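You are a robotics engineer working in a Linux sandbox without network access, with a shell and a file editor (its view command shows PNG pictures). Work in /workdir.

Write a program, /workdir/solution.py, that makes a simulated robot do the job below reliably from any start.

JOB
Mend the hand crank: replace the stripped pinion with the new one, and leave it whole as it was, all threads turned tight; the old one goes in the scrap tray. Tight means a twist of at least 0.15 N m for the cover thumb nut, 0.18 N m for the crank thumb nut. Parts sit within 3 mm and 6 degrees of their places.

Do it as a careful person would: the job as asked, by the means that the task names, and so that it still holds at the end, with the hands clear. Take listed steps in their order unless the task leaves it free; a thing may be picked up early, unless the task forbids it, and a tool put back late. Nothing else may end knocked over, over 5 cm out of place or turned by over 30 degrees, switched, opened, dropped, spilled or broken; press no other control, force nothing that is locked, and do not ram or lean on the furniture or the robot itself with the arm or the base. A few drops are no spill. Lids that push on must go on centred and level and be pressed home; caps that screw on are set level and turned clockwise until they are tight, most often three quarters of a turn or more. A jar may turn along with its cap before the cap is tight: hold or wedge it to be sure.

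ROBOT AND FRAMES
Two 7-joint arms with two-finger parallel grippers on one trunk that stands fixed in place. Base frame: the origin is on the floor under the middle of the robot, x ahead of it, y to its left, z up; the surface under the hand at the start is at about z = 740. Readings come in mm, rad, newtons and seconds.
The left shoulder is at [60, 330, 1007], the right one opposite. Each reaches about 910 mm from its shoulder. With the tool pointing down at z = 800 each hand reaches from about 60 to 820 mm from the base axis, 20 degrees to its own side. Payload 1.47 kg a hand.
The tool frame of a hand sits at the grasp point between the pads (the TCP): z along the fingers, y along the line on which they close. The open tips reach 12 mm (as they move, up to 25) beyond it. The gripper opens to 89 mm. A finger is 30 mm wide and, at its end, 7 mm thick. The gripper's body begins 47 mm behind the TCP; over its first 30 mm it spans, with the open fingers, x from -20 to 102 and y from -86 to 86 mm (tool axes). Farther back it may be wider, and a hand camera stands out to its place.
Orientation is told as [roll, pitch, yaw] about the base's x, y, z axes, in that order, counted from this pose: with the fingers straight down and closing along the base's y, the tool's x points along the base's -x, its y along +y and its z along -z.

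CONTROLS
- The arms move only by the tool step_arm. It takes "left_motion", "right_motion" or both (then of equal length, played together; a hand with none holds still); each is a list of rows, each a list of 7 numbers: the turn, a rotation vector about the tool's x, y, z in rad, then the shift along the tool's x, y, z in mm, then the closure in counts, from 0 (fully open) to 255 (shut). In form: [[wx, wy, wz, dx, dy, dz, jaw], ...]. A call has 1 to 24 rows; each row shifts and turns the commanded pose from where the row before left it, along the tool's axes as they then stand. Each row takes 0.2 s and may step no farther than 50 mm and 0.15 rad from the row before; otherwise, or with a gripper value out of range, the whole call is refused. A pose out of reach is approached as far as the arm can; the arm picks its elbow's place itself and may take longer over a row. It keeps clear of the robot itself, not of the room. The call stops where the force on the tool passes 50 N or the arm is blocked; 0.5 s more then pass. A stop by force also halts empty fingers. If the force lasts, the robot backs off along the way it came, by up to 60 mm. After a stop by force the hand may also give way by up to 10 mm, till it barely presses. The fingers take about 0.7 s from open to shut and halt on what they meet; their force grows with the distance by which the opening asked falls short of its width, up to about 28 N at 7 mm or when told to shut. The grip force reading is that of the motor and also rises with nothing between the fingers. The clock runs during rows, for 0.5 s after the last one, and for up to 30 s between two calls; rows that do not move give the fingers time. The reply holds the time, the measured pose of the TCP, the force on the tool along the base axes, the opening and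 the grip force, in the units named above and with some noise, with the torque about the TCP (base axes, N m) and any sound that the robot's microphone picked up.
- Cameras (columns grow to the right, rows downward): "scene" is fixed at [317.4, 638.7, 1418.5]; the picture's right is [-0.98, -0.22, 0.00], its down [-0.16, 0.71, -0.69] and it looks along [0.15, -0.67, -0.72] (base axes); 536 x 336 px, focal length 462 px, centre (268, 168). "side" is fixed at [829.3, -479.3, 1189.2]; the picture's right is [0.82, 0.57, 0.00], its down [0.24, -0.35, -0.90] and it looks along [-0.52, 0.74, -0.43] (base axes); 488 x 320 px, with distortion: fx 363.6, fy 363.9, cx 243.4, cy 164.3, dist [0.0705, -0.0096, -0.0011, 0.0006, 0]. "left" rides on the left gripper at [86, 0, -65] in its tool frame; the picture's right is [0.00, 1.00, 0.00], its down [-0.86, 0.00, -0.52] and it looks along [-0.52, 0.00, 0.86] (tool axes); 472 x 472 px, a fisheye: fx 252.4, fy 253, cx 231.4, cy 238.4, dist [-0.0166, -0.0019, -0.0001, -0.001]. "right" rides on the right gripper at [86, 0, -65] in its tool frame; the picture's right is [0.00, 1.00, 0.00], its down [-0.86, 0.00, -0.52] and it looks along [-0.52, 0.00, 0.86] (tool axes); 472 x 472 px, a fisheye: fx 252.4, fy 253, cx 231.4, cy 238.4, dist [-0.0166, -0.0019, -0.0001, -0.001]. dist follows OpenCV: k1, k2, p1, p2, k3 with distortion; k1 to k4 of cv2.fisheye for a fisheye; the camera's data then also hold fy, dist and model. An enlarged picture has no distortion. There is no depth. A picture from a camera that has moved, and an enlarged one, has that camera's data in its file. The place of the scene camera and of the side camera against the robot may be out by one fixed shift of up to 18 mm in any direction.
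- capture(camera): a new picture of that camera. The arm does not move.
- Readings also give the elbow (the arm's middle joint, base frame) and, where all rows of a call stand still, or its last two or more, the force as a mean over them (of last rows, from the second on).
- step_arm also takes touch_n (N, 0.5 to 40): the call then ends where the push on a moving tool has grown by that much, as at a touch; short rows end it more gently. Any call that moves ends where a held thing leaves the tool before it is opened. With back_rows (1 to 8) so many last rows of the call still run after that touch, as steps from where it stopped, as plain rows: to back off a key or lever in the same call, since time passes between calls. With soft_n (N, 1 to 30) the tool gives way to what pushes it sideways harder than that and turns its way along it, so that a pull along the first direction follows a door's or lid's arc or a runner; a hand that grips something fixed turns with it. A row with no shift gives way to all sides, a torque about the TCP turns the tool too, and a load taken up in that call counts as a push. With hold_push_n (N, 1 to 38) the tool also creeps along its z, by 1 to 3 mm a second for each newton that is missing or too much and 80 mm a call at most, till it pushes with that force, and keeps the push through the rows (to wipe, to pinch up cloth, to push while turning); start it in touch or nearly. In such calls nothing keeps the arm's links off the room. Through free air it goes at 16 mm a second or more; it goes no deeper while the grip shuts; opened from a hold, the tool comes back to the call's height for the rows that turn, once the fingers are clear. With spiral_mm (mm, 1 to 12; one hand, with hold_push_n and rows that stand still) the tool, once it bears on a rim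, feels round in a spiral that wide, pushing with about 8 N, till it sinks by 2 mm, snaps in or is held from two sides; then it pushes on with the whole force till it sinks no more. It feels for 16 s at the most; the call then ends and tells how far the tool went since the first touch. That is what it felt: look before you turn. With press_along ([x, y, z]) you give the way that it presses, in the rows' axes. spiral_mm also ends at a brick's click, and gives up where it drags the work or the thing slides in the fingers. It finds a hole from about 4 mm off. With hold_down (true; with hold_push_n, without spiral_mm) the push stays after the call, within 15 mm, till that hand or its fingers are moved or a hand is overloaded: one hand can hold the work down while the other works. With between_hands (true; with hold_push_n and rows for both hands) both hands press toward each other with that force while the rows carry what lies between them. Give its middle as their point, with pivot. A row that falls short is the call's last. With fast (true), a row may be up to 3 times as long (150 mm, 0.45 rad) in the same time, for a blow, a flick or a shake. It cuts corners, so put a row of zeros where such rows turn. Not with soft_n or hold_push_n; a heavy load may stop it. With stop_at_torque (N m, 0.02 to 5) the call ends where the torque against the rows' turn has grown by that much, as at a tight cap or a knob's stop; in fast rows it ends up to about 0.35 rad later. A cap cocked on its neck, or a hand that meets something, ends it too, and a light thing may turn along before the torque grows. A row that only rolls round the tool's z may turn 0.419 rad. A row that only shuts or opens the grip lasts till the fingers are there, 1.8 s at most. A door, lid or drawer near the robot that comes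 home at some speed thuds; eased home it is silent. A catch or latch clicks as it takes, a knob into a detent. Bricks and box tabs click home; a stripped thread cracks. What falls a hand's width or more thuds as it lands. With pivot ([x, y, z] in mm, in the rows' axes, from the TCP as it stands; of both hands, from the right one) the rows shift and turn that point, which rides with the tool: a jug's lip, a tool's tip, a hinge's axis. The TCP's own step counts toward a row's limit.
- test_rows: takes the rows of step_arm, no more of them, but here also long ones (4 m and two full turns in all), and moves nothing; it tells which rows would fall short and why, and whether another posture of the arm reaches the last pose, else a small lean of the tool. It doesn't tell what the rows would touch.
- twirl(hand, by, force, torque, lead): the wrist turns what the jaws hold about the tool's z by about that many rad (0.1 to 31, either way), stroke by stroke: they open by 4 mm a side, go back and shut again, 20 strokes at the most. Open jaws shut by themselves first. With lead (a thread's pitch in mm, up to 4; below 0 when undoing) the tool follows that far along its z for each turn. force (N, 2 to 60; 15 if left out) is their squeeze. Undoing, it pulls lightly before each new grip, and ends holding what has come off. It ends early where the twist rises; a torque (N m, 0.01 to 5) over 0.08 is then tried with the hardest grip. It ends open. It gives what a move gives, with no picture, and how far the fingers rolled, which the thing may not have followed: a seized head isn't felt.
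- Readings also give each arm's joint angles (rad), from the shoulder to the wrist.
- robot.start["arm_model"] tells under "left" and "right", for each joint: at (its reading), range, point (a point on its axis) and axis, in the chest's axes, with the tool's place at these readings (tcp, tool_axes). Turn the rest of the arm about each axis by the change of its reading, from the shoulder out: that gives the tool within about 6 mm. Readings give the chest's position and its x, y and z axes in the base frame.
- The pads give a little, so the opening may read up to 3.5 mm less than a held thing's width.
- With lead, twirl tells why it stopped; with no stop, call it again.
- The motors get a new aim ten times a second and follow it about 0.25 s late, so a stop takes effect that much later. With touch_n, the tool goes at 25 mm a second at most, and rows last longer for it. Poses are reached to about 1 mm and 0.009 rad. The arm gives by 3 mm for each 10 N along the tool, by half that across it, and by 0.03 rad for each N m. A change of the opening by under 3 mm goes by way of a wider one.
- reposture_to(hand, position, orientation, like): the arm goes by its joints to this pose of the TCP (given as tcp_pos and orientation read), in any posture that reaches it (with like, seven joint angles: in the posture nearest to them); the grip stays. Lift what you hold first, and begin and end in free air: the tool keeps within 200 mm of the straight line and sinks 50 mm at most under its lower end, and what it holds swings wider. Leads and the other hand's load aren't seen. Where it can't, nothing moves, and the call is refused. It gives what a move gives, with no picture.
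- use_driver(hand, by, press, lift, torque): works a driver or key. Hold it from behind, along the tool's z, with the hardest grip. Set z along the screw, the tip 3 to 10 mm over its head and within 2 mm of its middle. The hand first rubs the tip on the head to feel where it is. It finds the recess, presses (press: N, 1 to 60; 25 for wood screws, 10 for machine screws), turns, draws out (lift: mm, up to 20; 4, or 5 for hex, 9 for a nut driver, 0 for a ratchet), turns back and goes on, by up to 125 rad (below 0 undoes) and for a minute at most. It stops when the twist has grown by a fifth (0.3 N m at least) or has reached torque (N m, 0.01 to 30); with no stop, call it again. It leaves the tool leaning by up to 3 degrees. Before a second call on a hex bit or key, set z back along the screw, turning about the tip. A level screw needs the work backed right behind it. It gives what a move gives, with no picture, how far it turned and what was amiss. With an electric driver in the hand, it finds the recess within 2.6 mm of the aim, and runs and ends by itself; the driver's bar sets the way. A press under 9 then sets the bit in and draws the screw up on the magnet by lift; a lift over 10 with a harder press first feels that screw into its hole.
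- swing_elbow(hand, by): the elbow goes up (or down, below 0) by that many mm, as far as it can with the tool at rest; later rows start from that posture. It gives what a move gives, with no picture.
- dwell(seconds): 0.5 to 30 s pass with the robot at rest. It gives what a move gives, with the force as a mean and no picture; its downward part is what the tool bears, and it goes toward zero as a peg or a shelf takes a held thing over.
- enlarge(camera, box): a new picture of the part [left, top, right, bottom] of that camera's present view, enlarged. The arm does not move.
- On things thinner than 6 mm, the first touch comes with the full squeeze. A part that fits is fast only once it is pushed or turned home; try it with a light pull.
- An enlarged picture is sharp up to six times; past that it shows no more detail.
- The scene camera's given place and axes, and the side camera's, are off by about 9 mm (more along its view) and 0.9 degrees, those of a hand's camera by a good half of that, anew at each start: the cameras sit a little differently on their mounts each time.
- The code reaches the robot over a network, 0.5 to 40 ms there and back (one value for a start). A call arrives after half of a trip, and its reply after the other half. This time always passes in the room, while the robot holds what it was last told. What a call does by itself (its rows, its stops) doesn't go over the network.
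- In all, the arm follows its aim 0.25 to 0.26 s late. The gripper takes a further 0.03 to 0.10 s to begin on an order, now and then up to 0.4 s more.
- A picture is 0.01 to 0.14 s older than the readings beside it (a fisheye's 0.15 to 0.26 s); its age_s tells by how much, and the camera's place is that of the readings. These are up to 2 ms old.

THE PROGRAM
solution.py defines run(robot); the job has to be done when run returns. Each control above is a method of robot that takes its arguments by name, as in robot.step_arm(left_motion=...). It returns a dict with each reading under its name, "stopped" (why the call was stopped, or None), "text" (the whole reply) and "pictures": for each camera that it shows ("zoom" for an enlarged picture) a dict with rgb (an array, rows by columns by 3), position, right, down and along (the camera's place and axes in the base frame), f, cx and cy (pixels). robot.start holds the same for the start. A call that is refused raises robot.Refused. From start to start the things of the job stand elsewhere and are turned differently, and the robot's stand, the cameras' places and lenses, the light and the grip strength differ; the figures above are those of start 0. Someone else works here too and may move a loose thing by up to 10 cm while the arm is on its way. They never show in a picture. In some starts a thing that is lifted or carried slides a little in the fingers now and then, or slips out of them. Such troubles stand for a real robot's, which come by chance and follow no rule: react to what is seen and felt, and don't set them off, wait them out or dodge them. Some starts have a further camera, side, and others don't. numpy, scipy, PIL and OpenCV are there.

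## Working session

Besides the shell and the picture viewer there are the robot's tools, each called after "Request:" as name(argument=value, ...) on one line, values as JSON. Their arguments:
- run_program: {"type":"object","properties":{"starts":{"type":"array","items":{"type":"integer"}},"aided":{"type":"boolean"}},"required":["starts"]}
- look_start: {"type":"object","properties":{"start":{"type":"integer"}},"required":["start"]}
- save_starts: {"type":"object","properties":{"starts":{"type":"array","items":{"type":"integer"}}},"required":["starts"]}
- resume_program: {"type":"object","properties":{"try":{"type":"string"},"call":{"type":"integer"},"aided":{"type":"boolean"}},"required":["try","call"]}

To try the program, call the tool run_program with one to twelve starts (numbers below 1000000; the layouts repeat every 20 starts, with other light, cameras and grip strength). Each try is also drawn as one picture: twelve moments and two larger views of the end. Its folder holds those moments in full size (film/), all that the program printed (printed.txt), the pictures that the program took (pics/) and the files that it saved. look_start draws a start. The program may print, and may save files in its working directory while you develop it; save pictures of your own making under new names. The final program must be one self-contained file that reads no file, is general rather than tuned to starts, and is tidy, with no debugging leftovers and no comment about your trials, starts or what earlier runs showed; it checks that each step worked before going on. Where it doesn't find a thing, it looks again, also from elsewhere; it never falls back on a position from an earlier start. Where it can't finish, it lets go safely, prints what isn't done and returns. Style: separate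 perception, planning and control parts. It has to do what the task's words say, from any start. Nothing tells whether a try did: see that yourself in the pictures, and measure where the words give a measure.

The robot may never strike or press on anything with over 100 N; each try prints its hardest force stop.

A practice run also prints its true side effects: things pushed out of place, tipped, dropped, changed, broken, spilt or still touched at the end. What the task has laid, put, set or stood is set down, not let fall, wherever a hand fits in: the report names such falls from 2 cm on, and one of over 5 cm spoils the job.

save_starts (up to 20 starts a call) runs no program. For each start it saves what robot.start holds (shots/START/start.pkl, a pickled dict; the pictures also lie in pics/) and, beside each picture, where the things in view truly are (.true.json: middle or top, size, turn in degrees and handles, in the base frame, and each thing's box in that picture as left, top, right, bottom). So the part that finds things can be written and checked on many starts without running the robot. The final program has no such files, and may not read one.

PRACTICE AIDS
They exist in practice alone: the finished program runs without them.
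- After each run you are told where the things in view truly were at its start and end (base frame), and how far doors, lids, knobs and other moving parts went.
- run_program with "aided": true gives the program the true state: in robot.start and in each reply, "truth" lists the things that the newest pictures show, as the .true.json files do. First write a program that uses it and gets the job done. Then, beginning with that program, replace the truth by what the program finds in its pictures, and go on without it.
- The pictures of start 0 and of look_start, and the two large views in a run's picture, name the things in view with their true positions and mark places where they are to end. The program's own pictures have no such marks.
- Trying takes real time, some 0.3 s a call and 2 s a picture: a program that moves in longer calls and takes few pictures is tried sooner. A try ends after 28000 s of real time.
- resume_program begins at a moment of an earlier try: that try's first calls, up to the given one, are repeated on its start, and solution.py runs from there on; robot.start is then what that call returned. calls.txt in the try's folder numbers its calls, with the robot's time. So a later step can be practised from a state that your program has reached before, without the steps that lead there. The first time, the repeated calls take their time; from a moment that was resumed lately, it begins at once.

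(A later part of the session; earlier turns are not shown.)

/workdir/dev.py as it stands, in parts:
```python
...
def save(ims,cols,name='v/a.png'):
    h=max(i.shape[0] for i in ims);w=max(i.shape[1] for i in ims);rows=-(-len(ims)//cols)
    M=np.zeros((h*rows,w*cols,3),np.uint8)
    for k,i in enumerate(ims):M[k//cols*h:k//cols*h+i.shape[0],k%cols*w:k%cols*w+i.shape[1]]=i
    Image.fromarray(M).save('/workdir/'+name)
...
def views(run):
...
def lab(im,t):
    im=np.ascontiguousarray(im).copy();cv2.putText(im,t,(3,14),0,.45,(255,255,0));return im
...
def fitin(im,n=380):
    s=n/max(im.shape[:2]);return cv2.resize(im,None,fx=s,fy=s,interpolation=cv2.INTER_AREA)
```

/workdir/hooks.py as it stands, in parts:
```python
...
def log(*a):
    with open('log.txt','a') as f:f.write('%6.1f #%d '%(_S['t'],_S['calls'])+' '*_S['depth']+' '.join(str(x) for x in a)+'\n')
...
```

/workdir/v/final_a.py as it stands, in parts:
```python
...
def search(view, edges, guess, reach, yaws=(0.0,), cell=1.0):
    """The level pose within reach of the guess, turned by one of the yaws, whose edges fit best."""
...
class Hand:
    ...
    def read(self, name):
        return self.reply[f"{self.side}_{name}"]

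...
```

Request:
run_program(starts=[201,206,211,213,214,215,218,219,207,209])

```text
start 201: the program ran to its end; ended at 2873 s after 1911 calls; force stops 0; side effects: none; picture: runs/033_start201/film.png
truly, at the start (base frame, mm): hand crank body middle [344.0, 102.0, 796.0], turned -74.0 degrees; new pinion middle [527.0, 5.0, 760.0], turned -40.0 degrees; gear cover middle [348.0, 91.0, 793.0], turned -74.0 degrees; crank arm middle [337.0, 127.0, 843.0], turned -74.0 degrees; cover thumb nut middle [317.0, 47.0, 806.0], turned -74.0 degrees; cover thumb nut middle [396.0, 70.0, 806.0], turned -74.0 degrees; crank thumb nut middle [344.0, 103.0, 835.0], turned -74.0 degrees; scrap top [370.0, -106.0, 756.0], turned -86.0 degrees; scrap tray middle [370.0, -106.0, 763.0], turned -86.0 degrees; hand crank board middle [425.0, 90.0, 755.0], turned -90.0 degrees; hand crank leaflet middle [727.0, 93.0, 873.0], turned -98.0 degrees; blue shorts middle [596.0, -445.0, 771.0]; grey mending basket middle [610.0, -444.0, 770.0], turned -90.0 degrees
truly, at the end (base frame, mm): hand crank body middle [345.0, 101.0, 796.0], turned -74.0 degrees; large gear middle [344.0, 102.0, 795.0], turned -75.0 degrees; new pinion middle [358.0, 55.0, 786.0], turned -34.0 degrees; gear cover middle [348.0, 90.0, 793.0], turned -74.0 degrees; crank arm middle [338.0, 126.0, 843.0], turned -75.0 degrees; cover thumb nut middle [317.0, 46.0, 806.0], turned -147.0 degrees; cover thumb nut middle [396.0, 68.0, 806.0], turned 111.0 degrees; crank thumb nut middle [344.0, 102.0, 835.0], turned -152.0 degrees; stripped pinion middle [371.0, -106.0, 764.0], turned -116.0 degrees; scrap top [370.0, -106.0, 756.0], turned -86.0 degrees; hand crank board middle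 [425.0, 90.0, 755.0], turned -90.0 degrees; folded blue shorts middle [370.0, -622.0, 763.0], turned -90.0 degrees; scrap tray middle [370.0, -106.0, 763.0], turned -86.0 degrees; folded blue shorts middle [356.0, -630.0, 747.0], turned -91.0 degrees; hand crank leaflet middle [729.0, 93.0, 873.0], turned -97.0 degrees; blue shorts middle [596.0, -445.0, 771.0]

start 206: the program ran to its end; ended at 1923 s after 1299 calls; force stops 0; side effects: none; picture: runs/033_start206/film.png
truly, at the start (base frame, mm): hand crank body middle [531.0, 192.0, 796.0], turned -122.0 degrees; new pinion middle [367.0, -40.0, 760.0], turned 161.0 degrees; gear cover middle [525.0, 182.0, 793.0], turned -122.0 degrees; crank arm middle [545.0, 214.0, 843.0], turned -122.0 degrees; cover thumb nut middle [472.0, 175.0, 806.0], turned -122.0 degrees; cover thumb nut middle [541.0, 132.0, 806.0], turned -122.0 degrees; crank thumb nut middle [531.0, 193.0, 835.0], turned -122.0 degrees; scrap top [497.0, -83.0, 756.0], turned 138.0 degrees; scrap tray middle [497.0, -83.0, 763.0], turned 138.0 degrees; hand crank board middle [475.0, 140.0, 755.0], turned -90.0 degrees; red t-shirt middle [665.0, 675.0, 776.0]; cream mending basket middle [660.0, 674.0, 770.0], turned -90.0 degrees; blue shorts middle [646.0, -395.0, 771.0]; hand crank leaflet middle [781.0, 135.0, 873.0], turned -94.0 degrees
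truly, at the end (base frame, mm): hand crank body middle [531.0, 191.0, 796.0], turned -122.0 degrees; large gear middle [531.0, 191.0, 795.0], turned -123.0 degrees; new pinion middle [506.0, 151.0, 786.0], turned 118.0 degrees; gear cover middle [525.0, 181.0, 793.0], turned -122.0 degrees; crank arm middle [545.0, 212.0, 843.0], turned -124.0 degrees; cover thumb nut middle [472.0, 174.0, 806.0], turned 156.0 degrees; cover thumb nut middle [542.0, 131.0, 806.0], turned 33.0 degrees; crank thumb nut middle [531.0, 191.0, 835.0], turned 137.0 degrees; stripped pinion middle [498.0, -83.0, 764.0], turned 107.0 degrees; scrap top [497.0, -83.0, 756.0], turned 138.0 degrees; hand crank board middle [475.0, 140.0, 755.0], turned -90.0 degrees; hand crank leaflet middle [782.0, 135.0, 873.0], turned -94.0 degrees; folded blue shorts middle [420.0, -572.0, 763.0], turned -90.0 degrees; folded blue shorts middle [406.0, -581.0, 747.0], turned -91.0 degrees; scrap tray middle [497.0, -83.0, 763.0], turned 138.0 degrees

start 211: the program ran to its end; ended at 5318 s after 3140 calls; force stops 0; side effects: none; picture: runs/033_start211/film.png
truly, at the start (base frame, mm): hand crank body middle [624.0, 321.0, 796.0], turned -115.0 degrees; new pinion middle [688.0, 164.0, 760.0], turned 25.0 degrees; gear cover middle [619.0, 311.0, 793.0], turned -115.0 degrees; crank arm middle [635.0, 345.0, 843.0], turned -115.0 degrees; cover thumb nut middle [567.0, 298.0, 806.0], turned -115.0 degrees; cover thumb nut middle [642.0, 263.0, 806.0], turned -115.0 degrees; crank thumb nut middle [624.0, 322.0, 835.0], turned -115.0 degrees; scrap top [505.0, -100.0, 756.0], turned -90.0 degrees; scrap tray middle [505.0, -100.0, 763.0], turned -90.0 degrees; hand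 crank board middle [575.0, 190.0, 755.0], turned -90.0 degrees
truly, at the end (base frame, mm): hand crank body middle [623.0, 321.0, 796.0], turned -115.0 degrees; large gear middle [624.0, 322.0, 795.0], turned -115.0 degrees; new pinion middle [548.0, -400.0, 752.0], turned -91.0 degrees; gear cover middle [604.0, 489.0, 769.0], turned -115.0 degrees; crank arm middle [508.0, 214.0, 782.0], turned 113.0 degrees; cover thumb nut middle [558.0, 394.0, 759.0], turned 112.0 degrees; cover thumb nut middle [588.0, 184.0, 759.0], turned 155.0 degrees; crank thumb nut middle [524.0, 360.0, 759.0], turned 114.0 degrees; stripped pinion middle [505.0, -100.0, 764.0], turned -121.0 degrees; scrap top [505.0, -100.0, 756.0], turned -90.0 degrees; hand crank board middle [575.0, 190.0, 755.0], turned -90.0 degrees; hand crank leaflet middle [883.0, 213.0, 873.0], turned -91.0 degrees; folded blue shorts middle [520.0, -522.0, 763.0], turned -90.0 degrees; folded blue shorts middle [506.0, -530.0, 747.0], turned -91.0 degrees
Stopped: the new pinion is not to be found. Not done: putting on the new pinion; putting on the gear cover; putting on the cover thumb nut; putting on the cover thumb nut; putting on the crank arm; putting on the crank thumb nut; checking the crank.

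start 213: the program ran to its end; ended at 5096 s after 2914 calls; force stops 0; side effects: none; picture: runs/033_start213/film.png
truly, at the start (base frame, mm): hand crank body middle [415.0, 15.0, 796.0], turned -64.0 degrees; new pinion middle [530.0, -123.0, 760.0], turned 124.0 degrees; gear cover middle [420.0, 5.0, 793.0], turned -64.0 degrees; crank arm middle [403.0, 39.0, 843.0], turned -64.0 degrees; cover thumb nut middle [398.0, -43.0, 806.0], turned -64.0 degrees; cover thumb nut middle [471.0, -7.0, 806.0], turned -64.0 degrees; crank thumb nut middle [414.0, 16.0, 835.0], turned -64.0 degrees; scrap top [445.0, -178.0, 756.0], turned -77.0 degrees; scrap tray middle [445.0, -178.0, 763.0], turned -77.0 degrees; hand crank board middle [475.0, 40.0, 755.0], turned -90.0 degrees; blue shorts middle [646.0, -495.0, 771.0]; grey mending basket middle [660.0, -494.0, 770.0], turned -90.0 degrees; hand crank leaflet middle [785.0, 21.0, 873.0], turned -89.0 degrees
truly, at the end (base frame, mm): hand crank body middle [415.0, 15.0, 796.0], turned -64.0 degrees; large gear middle [414.0, 16.0, 795.0], turned -64.0 degrees; new pinion middle [530.0, -123.0, 760.0], turned 124.0 degrees; gear cover middle [420.0, 5.0, 793.0], turned -64.0 degrees; crank arm middle [425.0, 179.0, 782.0], turned -64.0 degrees; cover thumb nut middle [398.0, -43.0, 806.0], turned -64.0 degrees; cover thumb nut middle [678.0, -331.0, 753.0], turned 90.0 degrees; crank thumb nut middle [505.0, 84.0, 759.0], turned 159.0 degrees; scrap top [445.0, -178.0, 756.0], turned -77.0 degrees; hand crank board middle [475.0, 40.0, 755.0], turned -90.0 degrees; folded blue shorts middle [420.0, -672.0, 763.0], turned -90.0 degrees; folded blue shorts middle [406.0, -680.0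, 747.0], turned -91.0 degrees; hand crank leaflet middle [786.0, 21.0, 873.0], turned -89.0 degrees; blue shorts middle [646.0, -495.0, 771.0]
Stopped: the cover thumb nut is not to be found. Not done: taking off the cover thumb nut; taking off the cover thumb nut; taking off the gear cover; scrapping the stripped pinion; putting on the new pinion; putting on the gear cover; putting on the cover thumb nut; putting on the cover thumb nut; putting on the crank arm; putting on the crank thumb nut; checking the crank.

start 214: the program ran to its end; ended at 5518 s after 3135 calls; force stops 0; side effects: none; picture: runs/033_start214/film.png
truly, at the start (base frame, mm): hand crank body middle [391.0, 36.0, 796.0], turned -85.0 degrees; new pinion middle [558.0, 115.0, 760.0], turned 89.0 degrees; gear cover middle [392.0, 25.0, 793.0], turned -85.0 degrees; crank arm middle [389.0, 62.0, 843.0], turned -85.0 degrees; cover thumb nut middle [354.0, -12.0, 806.0], turned -85.0 degrees; cover thumb nut middle [436.0, -5.0, 806.0], turned -85.0 degrees; crank thumb nut middle [391.0, 37.0, 835.0], turned -85.0 degrees; scrap top [361.0, -126.0, 756.0], turned 161.0 degrees; scrap tray middle [361.0, -126.0, 763.0], turned 161.0 degrees; hand crank board middle [475.0, 40.0, 755.0], turned -90.0 degrees; hand crank leaflet middle [781.0, 68.0, 873.0], turned -101.0 degrees
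truly, at the end (base frame, mm): hand crank body middle [391.0, 37.0, 796.0], turned -85.0 degrees; large gear middle [391.0, 38.0, 795.0], turned -85.0 degrees; new pinion middle [395.0, -10.0, 786.0], turned 86.0 degrees; gear cover middle [392.0, 26.0, 793.0], turned -85.0 degrees; crank arm middle [505.0, -44.0, 782.0], turned -86.0 degrees; cover thumb nut middle [150.0, 95.0, 53.0], turned 65.0 degrees; cover thumb nut middle [474.0, 132.0, 759.0], turned 144.0 degrees; crank thumb nut middle [505.0, 68.0, 759.0], turned 140.0 degrees; stripped pinion middle [362.0, -125.0, 764.0], turned -109.0 degrees; scrap top [361.0, -126.0, 756.0], turned 161.0 degrees; hand crank board middle [475.0, 41.0, 755.0], turned -90.0 degrees; scrap tray middle [361.0, -126.0, 763.0], turned 161.0 degrees; folded blue shorts middle [420.0, -672.0, 763.0], turned -90.0 degrees; folded blue shorts middle [406.0, -680.0, 747.0], turned -91.0 degrees; hand crank leaflet middle [792.0, 66.0, 873.0], turned -98.0 degrees; blue shorts middle [646.0, -495.0, 771.0]
Stopped: the cover thumb nut is not to be found. Not done: putting on the cover thumb nut; putting on the cover thumb nut; putting on the crank arm; putting on the crank thumb nut; checking the crank.

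start 215: the program ran to its end; ended at 2624 s after 1481 calls; force stops 0; side effects: none; picture: runs/033_start215/film.png
truly, at the start (base frame, mm): hand crank body middle [478.0, 265.0, 796.0], turned -110.0 degrees; new pinion middle [322.0, 52.0, 760.0], turned -29.0 degrees; gear cover middle [474.0, 254.0, 793.0], turned -110.0 degrees; crank arm middle [487.0, 290.0, 843.0], turned -110.0 degrees; cover thumb nut middle [424.0, 236.0, 806.0], turned -110.0 degrees; cover thumb nut middle [502.0, 209.0, 806.0], turned -110.0 degrees; crank thumb nut middle [478.0, 266.0, 835.0], turned -110.0 degrees; scrap top [478.0, 16.0, 756.0], turned 124.0 degrees; scrap tray middle [478.0, 16.0, 763.0], turned 124.0 degrees; hand crank board middle [425.0, 190.0, 755.0], turned -90.0 degrees; red t-shirt middle [615.0, 725.0, 776.0]; cream mending basket middle [610.0, 724.0, 770.0], turned -90.0 degrees; hand crank leaflet middle [732.0, 179.0, 873.0], turned -80.0 degrees
truly, at the end (base frame, mm): hand crank body middle [478.0, 263.0, 796.0], turned -110.0 degrees; large gear middle [478.0, 264.0, 795.0], turned -110.0 degrees; new pinion middle [462.0, 219.0, 786.0], turned -90.0 degrees; gear cover middle [475.0, 252.0, 793.0], turned -110.0 degrees; crank arm middle [487.0, 288.0, 843.0], turned -111.0 degrees; cover thumb nut middle [424.0, 235.0, 806.0], turned 97.0 degrees; cover thumb nut middle [501.0, 207.0, 806.0], turned 54.0 degrees; crank thumb nut middle [478.0, 264.0, 835.0], turned 93.0 degrees; stripped pinion middle [477.0, 16.0, 764.0], turned -146.0 degrees; scrap top [478.0, 15.0, 756.0], turned 124.0 degrees; hand crank board middle [425.0, 189.0, 755.0], turned -90.0 degrees; hand crank leaflet middle [732.0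, 179.0, 873.0], turned -80.0 degrees; folded blue shorts middle [370.0, -522.0, 763.0], turned -90.0 degrees; scrap tray middle [478.0, 15.0, 763.0], turned 124.0 degrees; folded blue shorts middle [356.0, -531.0, 747.0], turned -91.0 degrees

start 218: the program ran to its end; ended at 2058 s after 1418 calls; force stops 0; side effects: none; picture: runs/033_start218/film.png
truly, at the start (base frame, mm): hand crank body middle [415.0, 145.0, 796.0], turned -82.0 degrees; new pinion middle [533.0, 142.0, 760.0], turned 13.0 degrees; gear cover middle [416.0, 134.0, 793.0], turned -82.0 degrees; crank arm middle [411.0, 171.0, 843.0], turned -82.0 degrees; cover thumb nut middle [380.0, 95.0, 806.0], turned -82.0 degrees; cover thumb nut middle [461.0, 106.0, 806.0], turned -82.0 degrees; crank thumb nut middle [414.0, 146.0, 835.0], turned -82.0 degrees; scrap top [388.0, -110.0, 756.0], turned -26.0 degrees; scrap tray middle [388.0, -110.0, 763.0], turned -26.0 degrees; hand crank board middle [425.0, 140.0, 755.0], turned -90.0 degrees; blue shorts middle [596.0, -395.0, 771.0]; hand crank leaflet middle [718.0, 169.0, 873.0], turned -83.0 degrees; grey mending basket middle [610.0, -394.0, 770.0], turned -90.0 degrees
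truly, at the end (base frame, mm): hand crank body middle [412.0, 147.0, 796.0], turned -84.0 degrees; large gear middle [412.0, 148.0, 795.0], turned -84.0 degrees; new pinion middle [417.0, 100.0, 786.0], turned 36.0 degrees; gear cover middle [413.0, 136.0, 793.0], turned -84.0 degrees; crank arm middle [409.0, 173.0, 843.0], turned -85.0 degrees; cover thumb nut middle [376.0, 98.0, 806.0], turned 140.0 degrees; cover thumb nut middle [457.0, 107.0, 806.0], turned 52.0 degrees; crank thumb nut middle [412.0, 148.0, 835.0], turned 66.0 degrees; stripped pinion middle [388.0, -110.0, 764.0], turned -115.0 degrees; scrap top [387.0, -110.0, 756.0], turned -26.0 degrees; hand crank board middle [425.0, 140.0, 755.0], turned -90.0 degrees; folded blue shorts middle [370.0, -572.0, 763.0], turned -90.0 degrees; folded blue shorts middle [356.0, -581.0, 747.0], turned -91.0 degrees; hand crank leaflet middle [718.0, 169.0, 873.0], turned -83.0 degrees; scrap tray middle [387.0, -110.0, 763.0], turned -26.0 degrees; blue shorts middle [596.0, -395.0, 771.0]

start 219: the program ran to its end; ended at 233 s after 137 calls; force stops 0; side effects: none; picture: runs/033_start219/film.png
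truly, at the start (base frame, mm): hand crank body middle [560.0, -7.0, 796.0], turned -94.0 degrees; new pinion middle [607.0, 179.0, 760.0], turned -179.0 degrees; gear cover middle [559.0, -19.0, 793.0], turned -94.0 degrees; crank arm middle [562.0, 19.0, 843.0], turned -94.0 degrees; cover thumb nut middle [516.0, -49.0, 806.0], turned -94.0 degrees; cover thumb nut middle [598.0, -55.0, 806.0], turned -94.0 degrees; crank thumb nut middle [560.0, -6.0, 835.0], turned -94.0 degrees; scrap top [503.0, -203.0, 756.0], turned 180.0 degrees; scrap tray middle [503.0, -203.0, 763.0], turned 180.0 degrees; hand crank board middle [575.0, 40.0, 755.0], turned -90.0 degrees
truly, at the end (base frame, mm): hand crank body middle [560.0, -7.0, 796.0], turned -94.0 degrees; new pinion middle [607.0, 179.0, 760.0], turned -179.0 degrees; gear cover middle [559.0, -19.0, 793.0], turned -94.0 degrees; crank arm middle [562.0, 20.0, 842.0], turned -94.0 degrees; cover thumb nut middle [516.0, -49.0, 806.0], turned -94.0 degrees; cover thumb nut middle [598.0, -55.0, 806.0], turned -94.0 degrees; crank thumb nut middle [536.0, 52.0, 763.0], turned 137.0 degrees; scrap top [503.0, -203.0, 756.0], turned 180.0 degrees; hand crank board middle [575.0, 40.0, 755.0], turned -90.0 degrees; scrap tray middle [503.0, -203.0, 763.0], turned 180.0 degrees; hand crank leaflet middle [865.0, 69.0, 873.0], turned -92.0 degrees; folded blue shorts middle [520.0, -672.0, 763.0], turned -90.0 degrees; folded blue shorts middle [506.0, -680.0, 747.0], turned -91.0 degrees
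Stopped: the hand can't get at the crank thumb nut. Not done: taking off the crank thumb nut; taking off the crank arm; taking off the cover thumb nut; taking off the cover thumb nut; taking off the gear cover; scrapping the stripped pinion; putting on the new pinion; putting on the gear cover; putting on the cover thumb nut; putting on the cover thumb nut; putting on the crank arm; putting on the crank thumb nut; checking the crank.

start 207: the program ran to its end; ended at 4593 s after 2881 calls; force stops 0; side effects: none; picture: runs/033_start207/film.png
truly, at the start (base frame, mm): hand crank body middle [631.0, 141.0, 796.0], turned -96.0 degrees; new pinion middle [696.0, 261.0, 760.0], turned -60.0 degrees; gear cover middle [629.0, 130.0, 793.0], turned -95.0 degrees; crank arm middle [633.0, 167.0, 843.0], turned -96.0 degrees; cover thumb nut middle [585.0, 101.0, 806.0], turned -96.0 degrees; cover thumb nut middle [667.0, 93.0, 806.0], turned -96.0 degrees; crank thumb nut middle [631.0, 142.0, 835.0], turned -96.0 degrees; scrap top [505.0, -50.0, 756.0], turned -90.0 degrees; scrap tray middle [505.0, -50.0, 763.0], turned -90.0 degrees; hand crank board middle [575.0, 240.0, 755.0], turned -90.0 degrees; folded blue shorts middle [520.0, -472.0, 763.0], turned -90.0 degrees; blue shorts middle [746.0, -295.0, 771.0]; folded blue shorts middle [506.0, -480.0, 747.0], turned -91.0 degrees; grey mending basket middle [760.0, -294.0, 770.0], turned -90.0 degrees
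truly, at the end (base frame, mm): hand crank body middle [631.0, 142.0, 796.0], turned -96.0 degrees; large gear middle [631.0, 143.0, 795.0], turned -96.0 degrees; new pinion middle [696.0, 261.0, 760.0], turned -60.0 degrees; gear cover middle [634.0, 361.0, 769.0], turned -96.0 degrees; crank arm middle [540.0, 249.0, 782.0], turned -95.0 degrees; cover thumb nut middle [518.0, 83.0, 759.0], turned 110.0 degrees; cover thumb nut middle [627.0, 243.0, 759.0], turned 127.0 degrees; crank thumb nut middle [522.0, 137.0, 759.0], turned 126.0 degrees; stripped pinion middle [523.0, -28.0, 764.0], turned -169.0 degrees; scrap top [505.0, -50.0, 756.0], turned -90.0 degrees; hand crank leaflet middle [893.0, 229.0, 873.0], turned -82.0 degrees; hand crank board middle [575.0, 240.0, 755.0], turned -90.0 degrees; scrap tray middle [505.0, -50.0, 763.0], turned -90.0 degrees; folded blue shorts middle [520.0, -472.0, 763.0], turned -90.0 degrees; folded blue shorts middle [506.0, -480.0, 747.0], turned -91.0 degrees; blue shorts middle [746.0, -295.0, 771.0]
Stopped: the stripped pinion is not to be found. Not done: scrapping the stripped pinion; putting on the new pinion; putting on the gear cover; putting on the cover thumb nut; putting on the cover thumb nut; putting on the crank arm; putting on the crank thumb nut; checking the crank.

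start 209: the program ran to its end; ended at 1546 s after 1002 calls; force stops 0; side effects: none; picture: runs/033_start209/film.png
truly, at the start (base frame, mm): hand crank body middle [490.0, 313.0, 796.0], turned -121.0 degrees; new pinion middle [622.0, 276.0, 760.0], turned 21.0 degrees; gear cover middle [484.0, 303.0, 793.0], turned -121.0 degrees; crank arm middle [504.0, 335.0, 843.0], turned -121.0 degrees; cover thumb nut middle [432.0, 295.0, 806.0], turned -121.0 degrees; cover thumb nut middle [502.0, 253.0, 806.0], turned -121.0 degrees; crank thumb nut middle [491.0, 314.0, 835.0], turned -121.0 degrees; scrap top [608.0, 28.0, 756.0], turned 113.0 degrees; scrap tray middle [608.0, 28.0, 763.0], turned 113.0 degrees; hand crank board middle [525.0, 190.0, 755.0], turned -90.0 degrees; hand crank leaflet middle [810.0, 201.0, 873.0], turned -91.0 degrees
truly, at the end (base frame, mm): hand crank body middle [490.0, 311.0, 796.0], turned -121.0 degrees; large gear middle [490.0, 312.0, 795.0], turned -122.0 degrees; new pinion middle [465.0, 271.0, 786.0], turned 139.0 degrees; gear cover middle [484.0, 301.0, 793.0], turned -121.0 degrees; crank arm middle [504.0, 333.0, 843.0], turned -123.0 degrees; cover thumb nut middle [431.0, 294.0, 806.0], turned 143.0 degrees; cover thumb nut middle [501.0, 252.0, 806.0], turned 77.0 degrees; crank thumb nut middle [490.0, 312.0, 835.0], turned 75.0 degrees; stripped pinion middle [609.0, 26.0, 764.0], turned -157.0 degrees; scrap top [608.0, 28.0, 756.0], turned 113.0 degrees; hand crank board middle [525.0, 190.0, 755.0], turned -90.0 degrees; folded blue shorts middle [470.0, -522.0, 763.0], turned -90.0 degrees; folded blue shorts middle [456.0, -531.0, 747.0], turned -91.0 degrees; hand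 crank leaflet middle [810.0, 201.0, 873.0], turned -91.0 degrees; scrap tray middle [608.0, 28.0, 763.0], turned 113.0 degrees
```

```bash
cd /workdir; rm -rf runs/033*/pics; for s in 211 213 214 219 207; do echo "--- $s"; grep -n "CHAOS\|!!\|< locate\|leant" runs/033_start$s/log.txt | cut -c1-170 | tail -9; done
```

```text
--- 211
1195:2737.5 #1655  < locate  = (788.8 109.8 757.5 | -98.1 67.6 -98.8)
1206:2760.6 #1663   !! rescue Lost the new pinion was not caught in recover/rescue
1352:3262.4 #1952  < locate  = (674.9 305.0 784.9 | -73.8 67.7 80.4)
1363:3291.5 #1961   !! rescue Lost the new pinion was not caught in recover/rescue
1507:3782.7 #2249  < locate  = (670.5 291.2 811.4 | -76.0 68.8 78.0)
1517:3811.1 #2257   !! rescue Lost the new pinion was not caught in recover/rescue
1666:4291.9 #2549  < locate  = (806.9 111.3 759.7 | -85.5 40.6 92.0)
1673:4312.0 #2554   !! rescue Lost the new pinion was not caught in recover/rescue
1971:5310.5 #3139   !! locate Failure the new pinion is not to be found in recover/locate
--- 213
594:1313.6 #844  < locate  = (707.0 106.5 760.2 | -48.5 54.2 142.6)
604:1331.0 #851   !! rescue Lost the cover thumb nut was not caught in recover/rescue
764:1898.2 #1168  < locate  = (685.6 127.1 750.8 | -74.7 52.4 -76.9)
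771:1918.9 #1173   !! rescue Lost the cover thumb nut was not caught in recover/rescue
1060:2996.8 #1760  < locate  = (685.3 126.3 753.0 | 76.0 53.3 79.6)
1067:3011.5 #1765   !! rescue Lost the cover thumb nut was not caught in recover/rescue
1348:4032.5 #2331  < locate  = (685.9 127.3 750.9 | 2.1 80.8 2.8)
1355:4048.6 #2336   !! rescue Lost the cover thumb nut was not caught in recover/rescue
1639:5086.9 #2912   !! locate Failure the cover thumb nut is not to be found in recover/locate
--- 214
699:1026.9 #678  < locate  = (673.8 -21.0 758.2 | -81.0 44.3 -87.8)
706:1042.5 #683   !! rescue Lost the cover thumb nut was not caught in recover/rescue
1011:2111.5 #1278  < locate  = (674.8 -44.2 750.8 | -112.4 88.2 -116.5)
1018:2128.3 #1283   !! rescue Lost the cover thumb nut was not caught in recover/rescue
1333:3239.2 #1888  < locate  = (675.3 -44.6 751.0 | -91.8 71.9 -96.1)
1340:3254.8 #1893   !! rescue Lost the cover thumb nut was not caught in recover/rescue
1663:4374.6 #2513  < locate  = (684.5 -30.8 762.6 | 79.6 79.3 74.7)
1674:4401.6 #2521   !! rescue Lost the cover thumb nut was not caught in recover/rescue
1990:5504.1 #3134   !! locate Failure the cover thumb nut is not to be found in recover/locate
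--- 219
127: 169.3 #111    CHAOS drop crank thumb nut row 2/6 (542.2 35.1 883.6 | -0.1 0.1 115.0)
129: 170.8 #112    !! set_down Lost chaos in take_off/park/set_down
147: 200.5 #135  < locate  = (534.7 47.2 757.6 | 18.9 38.1 108.1)
149: 200.5 #135   !! rescue Failure the hand can't get at the crank thumb nut in recover/rescue
--- 207
945:2073.9 #1341  < locate  = (794.3 319.4 757.6 | -92.6 50.2 89.1)
952:2087.8 #1346   !! rescue Lost the stripped pinion was not caught in recover/rescue
1104:2585.0 #1656  < locate  = (796.2 317.1 763.1 | 94.7 61.6 -84.6)
1115:2603.8 #1664   !! rescue Lost the stripped pinion was not caught in recover/rescue
1261:3094.8 #1961  < locate  = (782.8 320.6 761.1 | 81.1 58.2 83.7)
1272:3112.7 #1969   !! rescue Lost the stripped pinion was not caught in recover/rescue
1420:3589.7 #2268  < locate  = (780.6 320.3 751.5 | 63.2 82.1 72.0)
1427:3605.6 #2273   !! rescue Lost the stripped pinion was not caught in recover/rescue
1721:4581.0 #2879   !! locate Failure the stripped pinion is not to be found in recover/locate
```

```bash
cd /workdir && for s in 201 206 215 218 209; do echo "--- $s"; grep  "CHAOS\|!!\|< locate\|leant" runs/033_start$s/log.txt | grep -v "Lost chaos" | sed 's/  */ /g' | cut -c1-130; done; grep -h "slipped" runs/03[23]*/log.txt | wc -l
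```

```text
--- 201
 163.4 #110 CHAOS drop crank thumb nut edge (603.9 142.0 763.6 | -0.2 17.2 -171.5)
 204.8 #141 < locate = (603.5 141.3 740.1 | -0.6 -0.9 -31.9)
 473.5 #333 CHAOS drop cover thumb nut edge (589.8 120.5 752.8 | -0.0 -0.1 -173.2)
 637.0 #442 < locate = (587.4 118.8 744.2 | 28.0 -6.7 102.5)
 664.8 #460 !! set_down Lost the cover thumb nut is not seen to stand in recover/rescue/park/set_down
 692.8 #483 < locate = (485.5 -73.5 752.7 | 1.2 1.0 -174.1)
 752.3 #525 CHAOS drop stripped pinion edge (605.5 160.5 768.1 | -0.1 31.1 -169.6)
1206.2 #820 < locate = (646.2 10.8 765.0 | -60.8 58.4 104.0)
1221.8 #825 !! rescue Lost the stripped pinion was not caught in recover/rescue
1255.0 #850 < locate = (641.6 2.8 753.3 | 111.6 70.7 -76.6)
1269.6 #855 !! rescue Lost the stripped pinion was not caught in recover/rescue
1302.2 #879 < locate = (643.2 9.4 753.8 | 108.2 69.5 -81.6)
1317.1 #884 !! rescue Lost the stripped pinion was not caught in recover/rescue
1808.7 #1175 < locate = (643.6 0.9 752.6 | -103.2 57.7 72.2)
1827.6 #1180 !! rescue Lost the stripped pinion was not caught in recover/rescue
2327.3 #1486 < locate = (624.8 164.1 739.8 | 5.3 -5.6 16.6)
--- 206
 161.9 #111 CHAOS drop crank thumb nut edge (655.5 206.0 797.5 | -0.0 30.9 -163.8)
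 359.1 #221 < locate = (661.0 206.2 740.5 | 0.9 -0.8 -12.2)
 512.8 #333 !! set_down Lost a part slipped out of the fingers in take_off/park/set_down
 543.5 #357 < locate = (490.0 55.9 752.1 | 1.2 0.1 -114.2)
 649.9 #427 CHAOS drop cover thumb nut edge (640.2 219.9 766.3 | -0.0 0.5 -163.0)
 894.8 #577 < locate = (636.0 219.1 744.9 | 23.1 30.9 37.1)
 992.2 #642 CHAOS drop stripped pinion edge (659.8 147.2 761.4 | -0.1 32.1 -169.6)
1137.5 #736 < locate = (670.9 150.7 739.9 | 8.5 -1.9 -20.4)
1241.9 #808 CHAOS drop new pinion edge (662.7 139.1 760.9 | 28.3 -15.2 -54.2)
1344.5 #875 < locate = (670.4 140.6 739.6 | -3.4 -0.8 62.7)
1360.9 #881 !! rescue Lost the new pinion was not caught in recover/rescue
1394.7 #905 < locate = (669.8 140.4 739.5 | -0.8 -1.4 -19.2)
--- 215
 430.9 #316 CHAOS drop gear cover row 2/14 (462.8 220.3 854.0 | 0.1 0.1 -102.9)
 461.4 #340 < locate = (405.9 97.5 787.0 | -177.1 -2.6 48.0)
 531.6 #358 !! set_down Lost the gear cover is not seen to stand in recover/rescue/park/set_down
1950.6 #985 < locate = (356.8 -77.3 793.9 | -90.0 -8.7 -99.5)
2049.1 #1053 !! find Lost the new pinion is not where it was in fit/bring/take/reach_for/find
2079.2 #1076 < locate = (345.1 -23.5 751.7 | -0.6 -1.0 69.8)
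--- 218
 151.9 #107 CHAOS drop crank thumb nut row 3/7 (390.5 203.4 886.0 | -0.1 0.1 121.3)
 186.1 #131 < locate = (361.7 278.0 752.1 | -0.5 0.5 70.9)
 423.4 #302 CHAOS drop cover thumb nut row 1/5 (387.9 77.9 824.0 | 0.0 -0.1 112.6)
 454.5 #327 < locate = (390.2 72.8 767.8 | -0.9 1.1 25.1)
 493.1 #333 !! rescue Lost the cover thumb nut was not caught in recover/rescue
 524.1 #357 < locate = (390.3 73.1 768.1 | -0.1 0.5 30.3)
 614.2 #416 CHAOS drop stripped pinion row 2/9 (413.5 52.9 813.6 | -0.1 -0.2 -89.4)
 645.6 #441 < locate = (409.5 44.7 751.7 | -0.6 2.9 -35.7)
 662.3 #448 !! reach_for Lost the hand can't get at the stripped pinion in scrap/take/reach_for
 689.6 #470 < locate = (409.5 44.4 751.6 | -0.9 2.8 -15.1)
 749.6 #519 CHAOS drop new pinion row 1/6 (513.7 135.2 805.3 | -0.1 -0.0 -9.1)
 779.4 #544 < locate = (514.2 131.4 751.3 | -0.2 1.9 44.0)
 878.6 #623 CHAOS drop cover thumb nut row 3/5 (371.9 59.9 824.0 | 0.1 0.0 31.6)
 910.1 #648 < locate = (339.5 60.4 765.7 | 179.2 -0.9 -164.6)
1334.3 #949 CHAOS drop cover thumb nut row 4/5 (469.8 93.1 830.0 | -0.0 -0.0 119.4)
1703.7 #1162 < locate = (613.4 37.6 745.3 | -17.9 41.0 31.0)
1734.5 #1177 !! set_down Lost the cover thumb nut is not seen to stand in recover/rescue/park/set_down
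1764.9 #1200 < locate = (518.8 39.6 752.2 | 0.5 -0.5 -67.6)
--- 209
 185.8 #132 CHAOS drop crank arm row 2/9 (490.7 267.5 854.8 | 0.0 -4.0 -121.6)
 348.1 #210 < locate = (484.6 266.1 812.0 | 86.9 -4.2 -137.1)
 610.7 #376 CHAOS drop cover thumb nut row 3/7 (463.0 356.5 821.4 | 0.2 -0.0 143.3)
 647.0 #402 < locate = (477.5 374.1 764.9 | 90.0 37.5 148.9)
 684.9 #419 !! set_down Lost the cover thumb nut is not seen to stand in recover/rescue/park/set_down
 717.6 #443 < locate = (592.1 469.3 763.7 | 89.7 76.6 -76.7)
 752.0 #458 !! set_down Lost the cover thumb nut is not seen to stand in recover/rescue/park/set_down
 784.8 #482 < locate = (586.7 453.6 752.0 | 0.7 0.1 -83.2)
 807.5 #495 CHAOS drop gear cover row 11/12 (471.8 44.5 800.9 | 0.1 0.0 -79.8)
 840.1 #520 < locate = (469.3 42.3 751.7 | -0.2 -0.0 -79.0)
 923.1 #568 CHAOS drop new pinion row 6/7 (488.0 272.0 834.4 | -0.0 -0.0 -0.8)
 955.7 #593 < locate = (429.3 158.6 764.1 | -91.9 65.5 -34.5)
 986.4 #608 !! set_down Lost the new pinion is not seen to stand in recover/rescue/park/set_down
1020.5 #632 < locate = (472.7 -104.9 751.0 | -1.8 0.8 65.2)
2
```

```bash
cd /workdir && for s in 211 213 214 207; do echo "--- $s"; grep  "CHAOS\|!!\|< locate\|leant" runs/033_start$s/log.txt | grep -v "Lost chaos" | sed 's/  */ /g' | cut -c1-130 | head -n -7; done; cat sv.py; grep -n "CHAOS" -A60 runs/033_start207/log.txt | grep find_tumbled | tail -14 | sed 's/  */ /g' | cut -c1-140
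```

```text
--- 211
 149.2 #107 CHAOS drop crank thumb nut row 2/6 (591.0 334.5 854.0 | -0.1 -0.0 148.3)
 221.7 #157 < locate = (589.3 334.6 798.7 | -0.4 -0.1 78.1)
 285.4 #191 CHAOS drop crank arm row 2/6 (608.0 362.8 854.1 | 0.1 -3.8 -115.1)
 317.7 #216 < locate = (579.5 378.1 765.0 | 86.3 -4.1 -119.6)
 371.5 #235 !! set_down Lost the crank arm is not seen to stand in recover/rescue/park/set_down
 399.0 #258 < locate = (497.1 239.5 752.9 | 0.6 -4.2 112.8)
 615.8 #404 CHAOS drop cover thumb nut row 4/6 (559.7 381.5 809.7 | 0.1 -0.0 144.9)
 651.5 #430 < locate = (558.4 393.8 752.0 | -0.3 -0.5 11.1)
 705.5 #470 CHAOS drop stripped pinion row 13/16 (524.4 -29.2 789.3 | 0.0 0.0 -167.8)
 742.2 #495 < locate = (521.3 17.1 751.4 | 1.3 1.5 -3.9)
 801.8 #542 CHAOS drop new pinion row 6/7 (615.5 262.0 824.0 | 0.0 -0.0 4.8)
1150.7 #754 < locate = (779.7 316.7 751.7 | 81.3 54.0 82.0)
1166.0 #759 !! rescue Lost the new pinion was not caught in recover/rescue
1199.5 #783 < locate = (781.8 316.6 751.4 | 85.2 50.1 85.6)
1214.7 #788 !! rescue Lost the new pinion was not caught in recover/rescue
1693.2 #1075 < locate = (798.5 321.7 752.9 | 99.4 73.0 -81.6)
1713.4 #1080 !! rescue Lost the new pinion was not caught in recover/rescue
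2213.9 #1365 < locate = (784.7 324.4 752.1 | -70.6 74.0 -72.5)
2231.5 #1370 !! rescue Lost the new pinion was not caught in recover/rescue
2737.5 #1655 < locate = (788.8 109.8 757.5 | -98.1 67.6 -98.8)
2760.6 #1663 !! rescue Lost the new pinion was not caught in recover/rescue
--- 213
 287.7 #209 CHAOS drop cover thumb nut row 0/4 (470.2 -8.9 824.3 | 0.1 0.1 109.5)
1313.6 #844 < locate = (707.0 106.5 760.2 | -48.5 54.2 142.6)
1331.0 #851 !! rescue Lost the cover thumb nut was not caught in recover/rescue
--- 214
 433.7 #313 CHAOS drop gear cover row 4/10 (430.5 125.7 853.8 | 0.1 -0.1 -84.9)
 466.1 #338 < locate = (434.2 146.3 763.0 | -1.9 -15.5 -75.8)
 659.5 #472 CHAOS drop cover thumb nut row 8/9 (358.5 11.0 853.9 | -0.0 0.0 99.9)
1026.9 #678 < locate = (673.8 -21.0 758.2 | -81.0 44.3 -87.8)
1042.5 #683 !! rescue Lost the cover thumb nut was not caught in recover/rescue
--- 207
 288.5 #210 CHAOS drop cover thumb nut row 6/8 (631.0 235.0 826.1 | -0.0 -0.1 127.3)
 320.4 #235 < locate = (627.4 243.7 752.0 | -0.5 0.3 -177.9)
 417.8 #302 CHAOS drop cover thumb nut row 3/5 (528.9 85.2 820.4 | -0.1 0.1 125.2)
 451.4 #328 < locate = (518.9 83.1 751.8 | -0.7 0.1 126.1)
 504.2 #368 CHAOS drop stripped pinion row 9/11 (527.7 -22.3 788.2 | -0.1 -0.0 -164.7)
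1034.2 #697 < locate = (761.0 325.5 758.0 | -88.5 18.1 -79.4)
1049.8 #702 !! rescue Lost the stripped pinion was not caught in recover/rescue
1562.8 #1034 < locate = (790.9 318.8 764.5 | 126.9 42.6 -83.2)
1580.9 #1039 !! rescue Lost the stripped pinion was not caught in recover/rescue
2073.9 #1341 < locate = (794.3 319.4 757.6 | -92.6 50.2 89.1)
2087.8 #1346 !! rescue Lost the stripped pinion was not caught in recover/rescue
import sys
exec(open('/workdir/dev.py').read())
V=views(sys.argv[1]);ids=eval(sys.argv[2]);sc=float(sys.argv[4]) if len(sys.argv)>4 else .67
save([lab(cv2.resize(V[i].picture['rgb'],None,fx=sc,fy=sc,interpolation=cv2.INTER_AREA),'%d s%d %s'%(i,V[i].step,V[i].tag.split('/')[-1])) for i in ids if i in V],int(sys.argv[3]))
269- 320.4 #235 < find_tumbled v39 COVER_NUT [628. 244.] H24 m=0.87 = (627.4 243.7 752.0 | -0.5 0.3 -177.9)
375- 451.4 #328 < find_tumbled v55 COVER_NUT [517. 81.] H3 m=0.89 = (518.9 83.1 751.8 | -0.7 0.1 126.1)
458- 540.9 #394 < find_tumbled v68 PINION [591. 321.] H23 m=0.28 = (593.6 329.5 770.6 | -151.2 20.3 -68.5)
463- 558.6 #406 < find_tumbled v72 PINION [671. 314.] H23 m=0.32 = (672.2 329.3 782.1 | 175.2 41.4 -13.7)
468- 577.2 #418 < find_tumbled v76 PINION [506. -49.] H22 m=0.59 = (522.9 -27.0 755.7 | 4.5 1.3 0.2)
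477- 603.9 #433 < find_tumbled v80 PINION [450. -49.] H22 m=0.42 = (481.1 -26.8 770.1 | 101.3 50.0 -81.5)
482- 624.5 #445 < find_tumbled v84 PINION [ 506. -105.] H22 m=0.55 = (482.3 -86.4 775.2 | 34.5 54.3 -140.4)
487- 646.4 #457 < find_tumbled v88 PINION [506. 7.] H22 m=0.61 = (522.8 -28.1 755.4 | -1.1 1.3 -42.8)
496- 675.6 #472 < find_tumbled v92 PINION [562. -49.] H22 m=0.55 = (527.3 -27.3 779.4 | 159.5 14.6 147.2)
```

```bash
cd /workdir && grep "find_tumbled" runs/033_start219/log.txt | sed 's/  */ /g'| cut -c1-140; grep "find_tumbled" runs/033_start207/log.txt | awk '{for(i=1;i<=NF;i++) if($i ~ /^m=/){m=substr($i,3); if(m>0.58) print}}' | sed 's/  */ /g' | cut -c1-140 | head -20; python3 - <<'EOF'
exec(open('/workdir/dev.py').read())
ims=[]
V=views('033_start219');ids=sorted(V)[-4:]
ims+=[lab(fitin(V[i].picture['rgb'],300),'219 %d'%i) for i in ids]
V=views('033_start207')
ims+=[lab(fitin(V[i].picture['rgb'],300),'207 %d'%i) for i in range(88,92)]
import re
L=[l for l in open('runs/033_start207/log.txt') if 'find_tumbled' in l and float(re.search(r'm=(\S+)',l).group(1))>.62 and 'PINION' in l]
k=int(re.search(r' v(\d+)',L[0]).group(1))
ims+=[lab(fitin(V[i].picture['rgb'],300),'207 %d'%i) for i in range(k,k+4)]
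save(ims,4)
EOF
```

```text
 200.5 #135 < find_tumbled v23 CRANK_NUT [530. 60.] H24 m=0.81 = (534.7 47.2 757.6 | 18.9 38.1 108.1)
 320.4 #235 < find_tumbled v39 COVER_NUT [628. 244.] H24 m=0.87 = (627.4 243.7 752.0 | -0.5 0.3 -177.9)
 451.4 #328 < find_tumbled v55 COVER_NUT [517. 81.] H3 m=0.89 = (518.9 83.1 751.8 | -0.7 0.1 126.1)
 577.2 #418 < find_tumbled v76 PINION [506. -49.] H22 m=0.59 = (522.9 -27.0 755.7 | 4.5 1.3 0.2)
 646.4 #457 < find_tumbled v88 PINION [506. 7.] H22 m=0.61 = (522.8 -28.1 755.4 | -1.1 1.3 -42.8)
1034.2 #697 < find_tumbled v156 PINION [759. 298.] H3 m=0.63 = (761.0 325.5 758.0 | -88.5 18.1 -79.4)
1124.1 #752 < find_tumbled v170 PINION [759. 298.] H3 m=0.61 = (764.0 315.3 755.3 | -85.6 57.6 -75.3)
1562.8 #1034 < find_tumbled v256 PINION [759. 354.] H3 m=0.63 = (790.9 318.8 764.5 | 126.9 42.6 -83.2)
1635.2 #1078 < find_tumbled v266 PINION [759. 298.] H3 m=0.63 = (794.3 319.4 757.6 | -92.6 50.2 89.1)
2155.3 #1395 < find_tumbled v360 PINION [759. 298.] H3 m=0.68 = (796.2 317.1 763.1 | 94.7 61.6 -84.6)
2662.3 #1701 < find_tumbled v450 PINION [759. 298.] H3 m=0.64 = (782.8 320.6 761.1 | 81.1 58.2 83.7)
2690.1 #1714 < find_tumbled v454 PINION [759. 354.] H3 m=0.63 = (774.2 315.1 754.4 | -86.6 51.2 -78.2)
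3163.9 #2006 < find_tumbled v540 PINION [759. 298.] H3 m=0.61 = (779.3 321.6 757.4 | -77.0 60.0 -71.2)
3190.9 #2019 < find_tumbled v544 PINION [759. 354.] H3 m=0.65 = (780.6 320.3 751.5 | 63.2 82.1 72.0)
3676.2 #2322 < find_tumbled v634 PINION [759. 298.] H3 m=0.61 = (781.3 320.3 758.9 | 83.5 10.7 97.1)
3702.5 #2335 < find_tumbled v638 PINION [759. 354.] H3 m=0.61 = (782.7 320.0 751.4 | 80.7 66.4 89.7)
4049.8 #2554 < find_tumbled v706 PINION [676. 153.] H60 m=0.62 = (682.0 135.1 782.8 | 85.4 50.0 -98.6)
```

View /workdir/v/a.png

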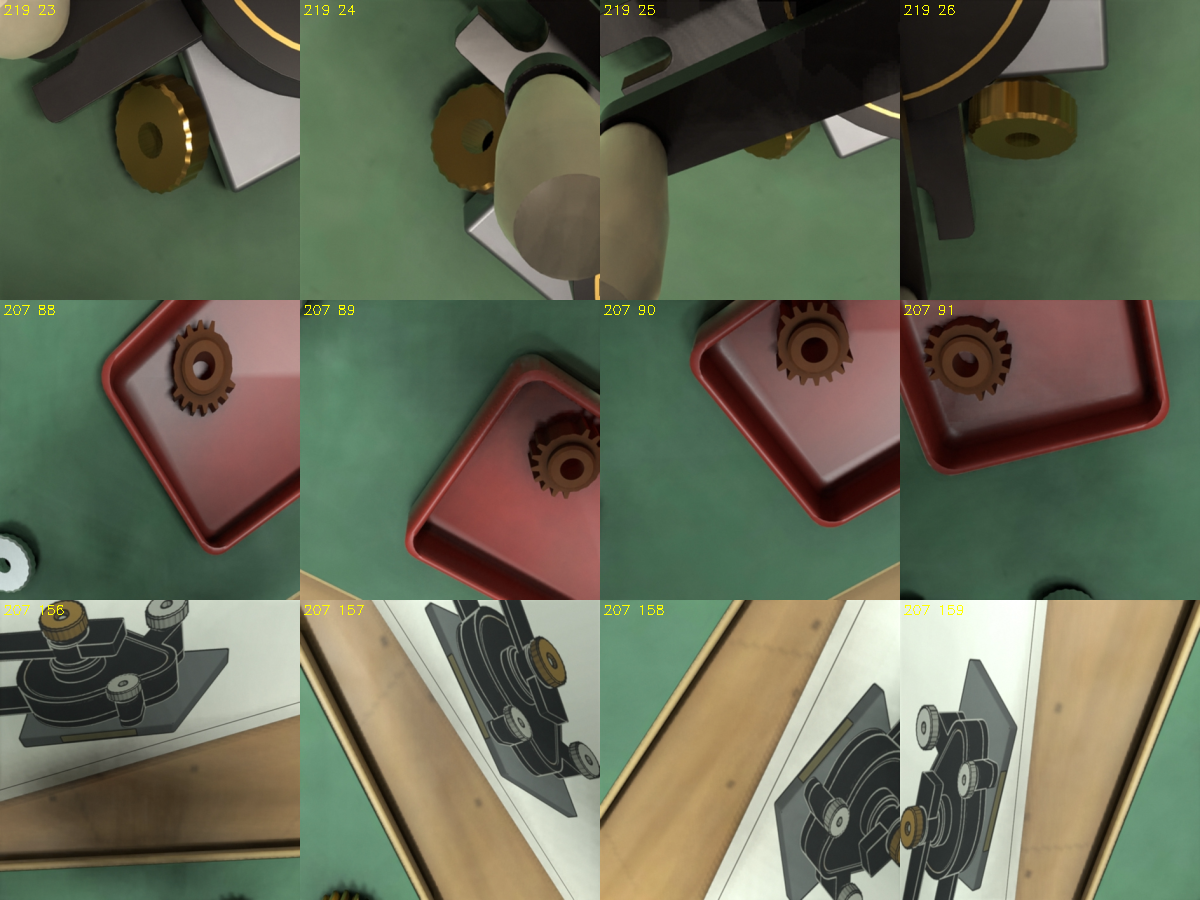

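```bash
cd /workdir && cat ex.py t13.py; ls cases 2>/dev/null | wc -l; du -sh cases runs
```

```text
import sys,os
exec(open('/workdir/dev.py').read())
def loadall(f):
    out=[]
    if os.path.exists(f):
      with open(f,'rb') as h:
        while True:
            try:out.append(pickle.load(h))
            except EOFError:break
    return out
for d in sorted(glob.glob('/workdir/runs/'+sys.argv[1])):
    V={v['id']:v for v in loadall(d+'/views.pkl')};r=d.split('/')[-1];n=0
    for c in loadall(d+'/tumbled.pkl'):
        c['vs']=[V[i] for i in c['ids']]
        ts=[t for v in c['vs'] for t in v['truth'] or [] if t['name']==c['part'] and 'centre' in t]
        if c['part'].startswith('cover thumb'):
            oth=[p[:3,3]+[0,0,7] for nm,p in c['others'] if nm=='COVER_NUT'];ts=[t for t in ts if all(np.linalg.norm(o-t['centre'])>6 for o in oth)]
        c['t']=ts[0] if ts else None
        c['near']=bool(ts) and np.abs(np.array(ts[0]['centre'])-c['place'])[:2].max()<c['reach']
        n+=1
        if n<45 or c['near']:pickle.dump(c,open('/workdir/cases/%s_%s_%03d.pkl'%(r[:3],r.split('start')[1],c['ids'][0]),'wb'))
import sys,time,os,resource
os.environ['OMP_NUM_THREADS']=os.environ['OPENBLAS_NUM_THREADS']='1'
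exec(open('/workdir/dev.py').read());cv2.setNumThreads(1)
SH={'crank thumb nut':CRANK_NUT,'cover thumb nut':COVER_NUT,'crank arm':CRANK_ARM,'gear cover':COVER,'stripped pinion':PINION,'new pinion':PINION}
def load(f):
    c=pickle.load(open(f,'rb'));g=globals();c['name']=os.path.basename(f)[:-4];c['shape']=SH[c['part']];c['colour']=c['vs'][0]['colour']
    c['others']=[(getattr(g[n],'solid',g[n]),p) for n,p in c['others']];return c
def vs(c):return [View(dict(v['picture'],rgb=cv2.imdecode(v['picture']['rgb'],1)),v['mount'],v['hand'],v['opening']) for v in c['vs']]
def err(c,p):
    t=c['t']
    if not t or p is None:return 'none'
    return 'z%.0f t%.0f/%.0f y%.0f e%.0f'%(t['centre'][2]-c['place'][2],t.get('tilt') or 0,np.degrees(tilt_of(p)),0 if c['shape'].small else np.degrees(wrap(yaw_of(p)-np.radians(t['yaw']))),np.linalg.norm(apply(p,c['shape'].solid.middle)-t['centre']))
def thumb(c,V,p,k=1,n=220):
    sh=c['shape'];v=V[k];s=3;im=cv2.resize(gam(v.picture['rgb']),None,fx=s,fy=s)
    for q in v.project(apply(p,sh.solid.contour(apply(np.linalg.inv(p),v.camera[:3,3])).points)):cv2.circle(im,tuple((q*s).astype(int)),2,(255,0,255),-1)
    q=(v.project(apply(p,sh.solid.middle))*s).astype(int);h=int(s*(26 if sh.small else 80)/v.pixel_size(p[:3,3]))
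    im=cv2.copyMakeBorder(im,h,h,h,h,0);q=np.clip(q,0,np.array(im.shape[1::-1])-2*h-1)
    return lab(fitin(im[q[1]:q[1]+2*h,q[0]:q[0]+2*h],n),c['name'])
def likely(c):
    if 'likely' in c or not c['others']:return []
    seat=c['others'][0][1]@[p for p in Bench().parts if p.name==c['part']][0].seat;sh=c['shape']
    return [raised(seat,r) for r in np.arange(0,sh.entry+6,5) if distance(apply(seat,sh.solid.middle),c['place'])<c['reach']+10]
def one(f):
    c=load(f);V=vs(c);t0=time.time();p,m=find_tumbled(V,c['colour'],c['shape'],Hideout(c['place'],c['reach'],c['rise'],c.get('likely') or likely(c)),c['others'])
    print(c['name'],c['part'][:7].replace(' ','_'),'m=%.2f'%m,err(c,p),'%.0fs'%(time.time()-t0),flush=True)
    return None if p is None else thumb(c,V,p)
if __name__=='__main__':
    from multiprocessing import Pool
    flt=eval('lambda c:'+sys.argv[2]);fs=[f for f in sorted(glob.glob('/workdir/cases/'+sys.argv[1])) if flt(load(f))]
    with Pool(2) as P:ims=[i for i in P.map(one,fs,1) if i is not None]
    save(ims,7)
653
303M	cases
2.3G	runs
```

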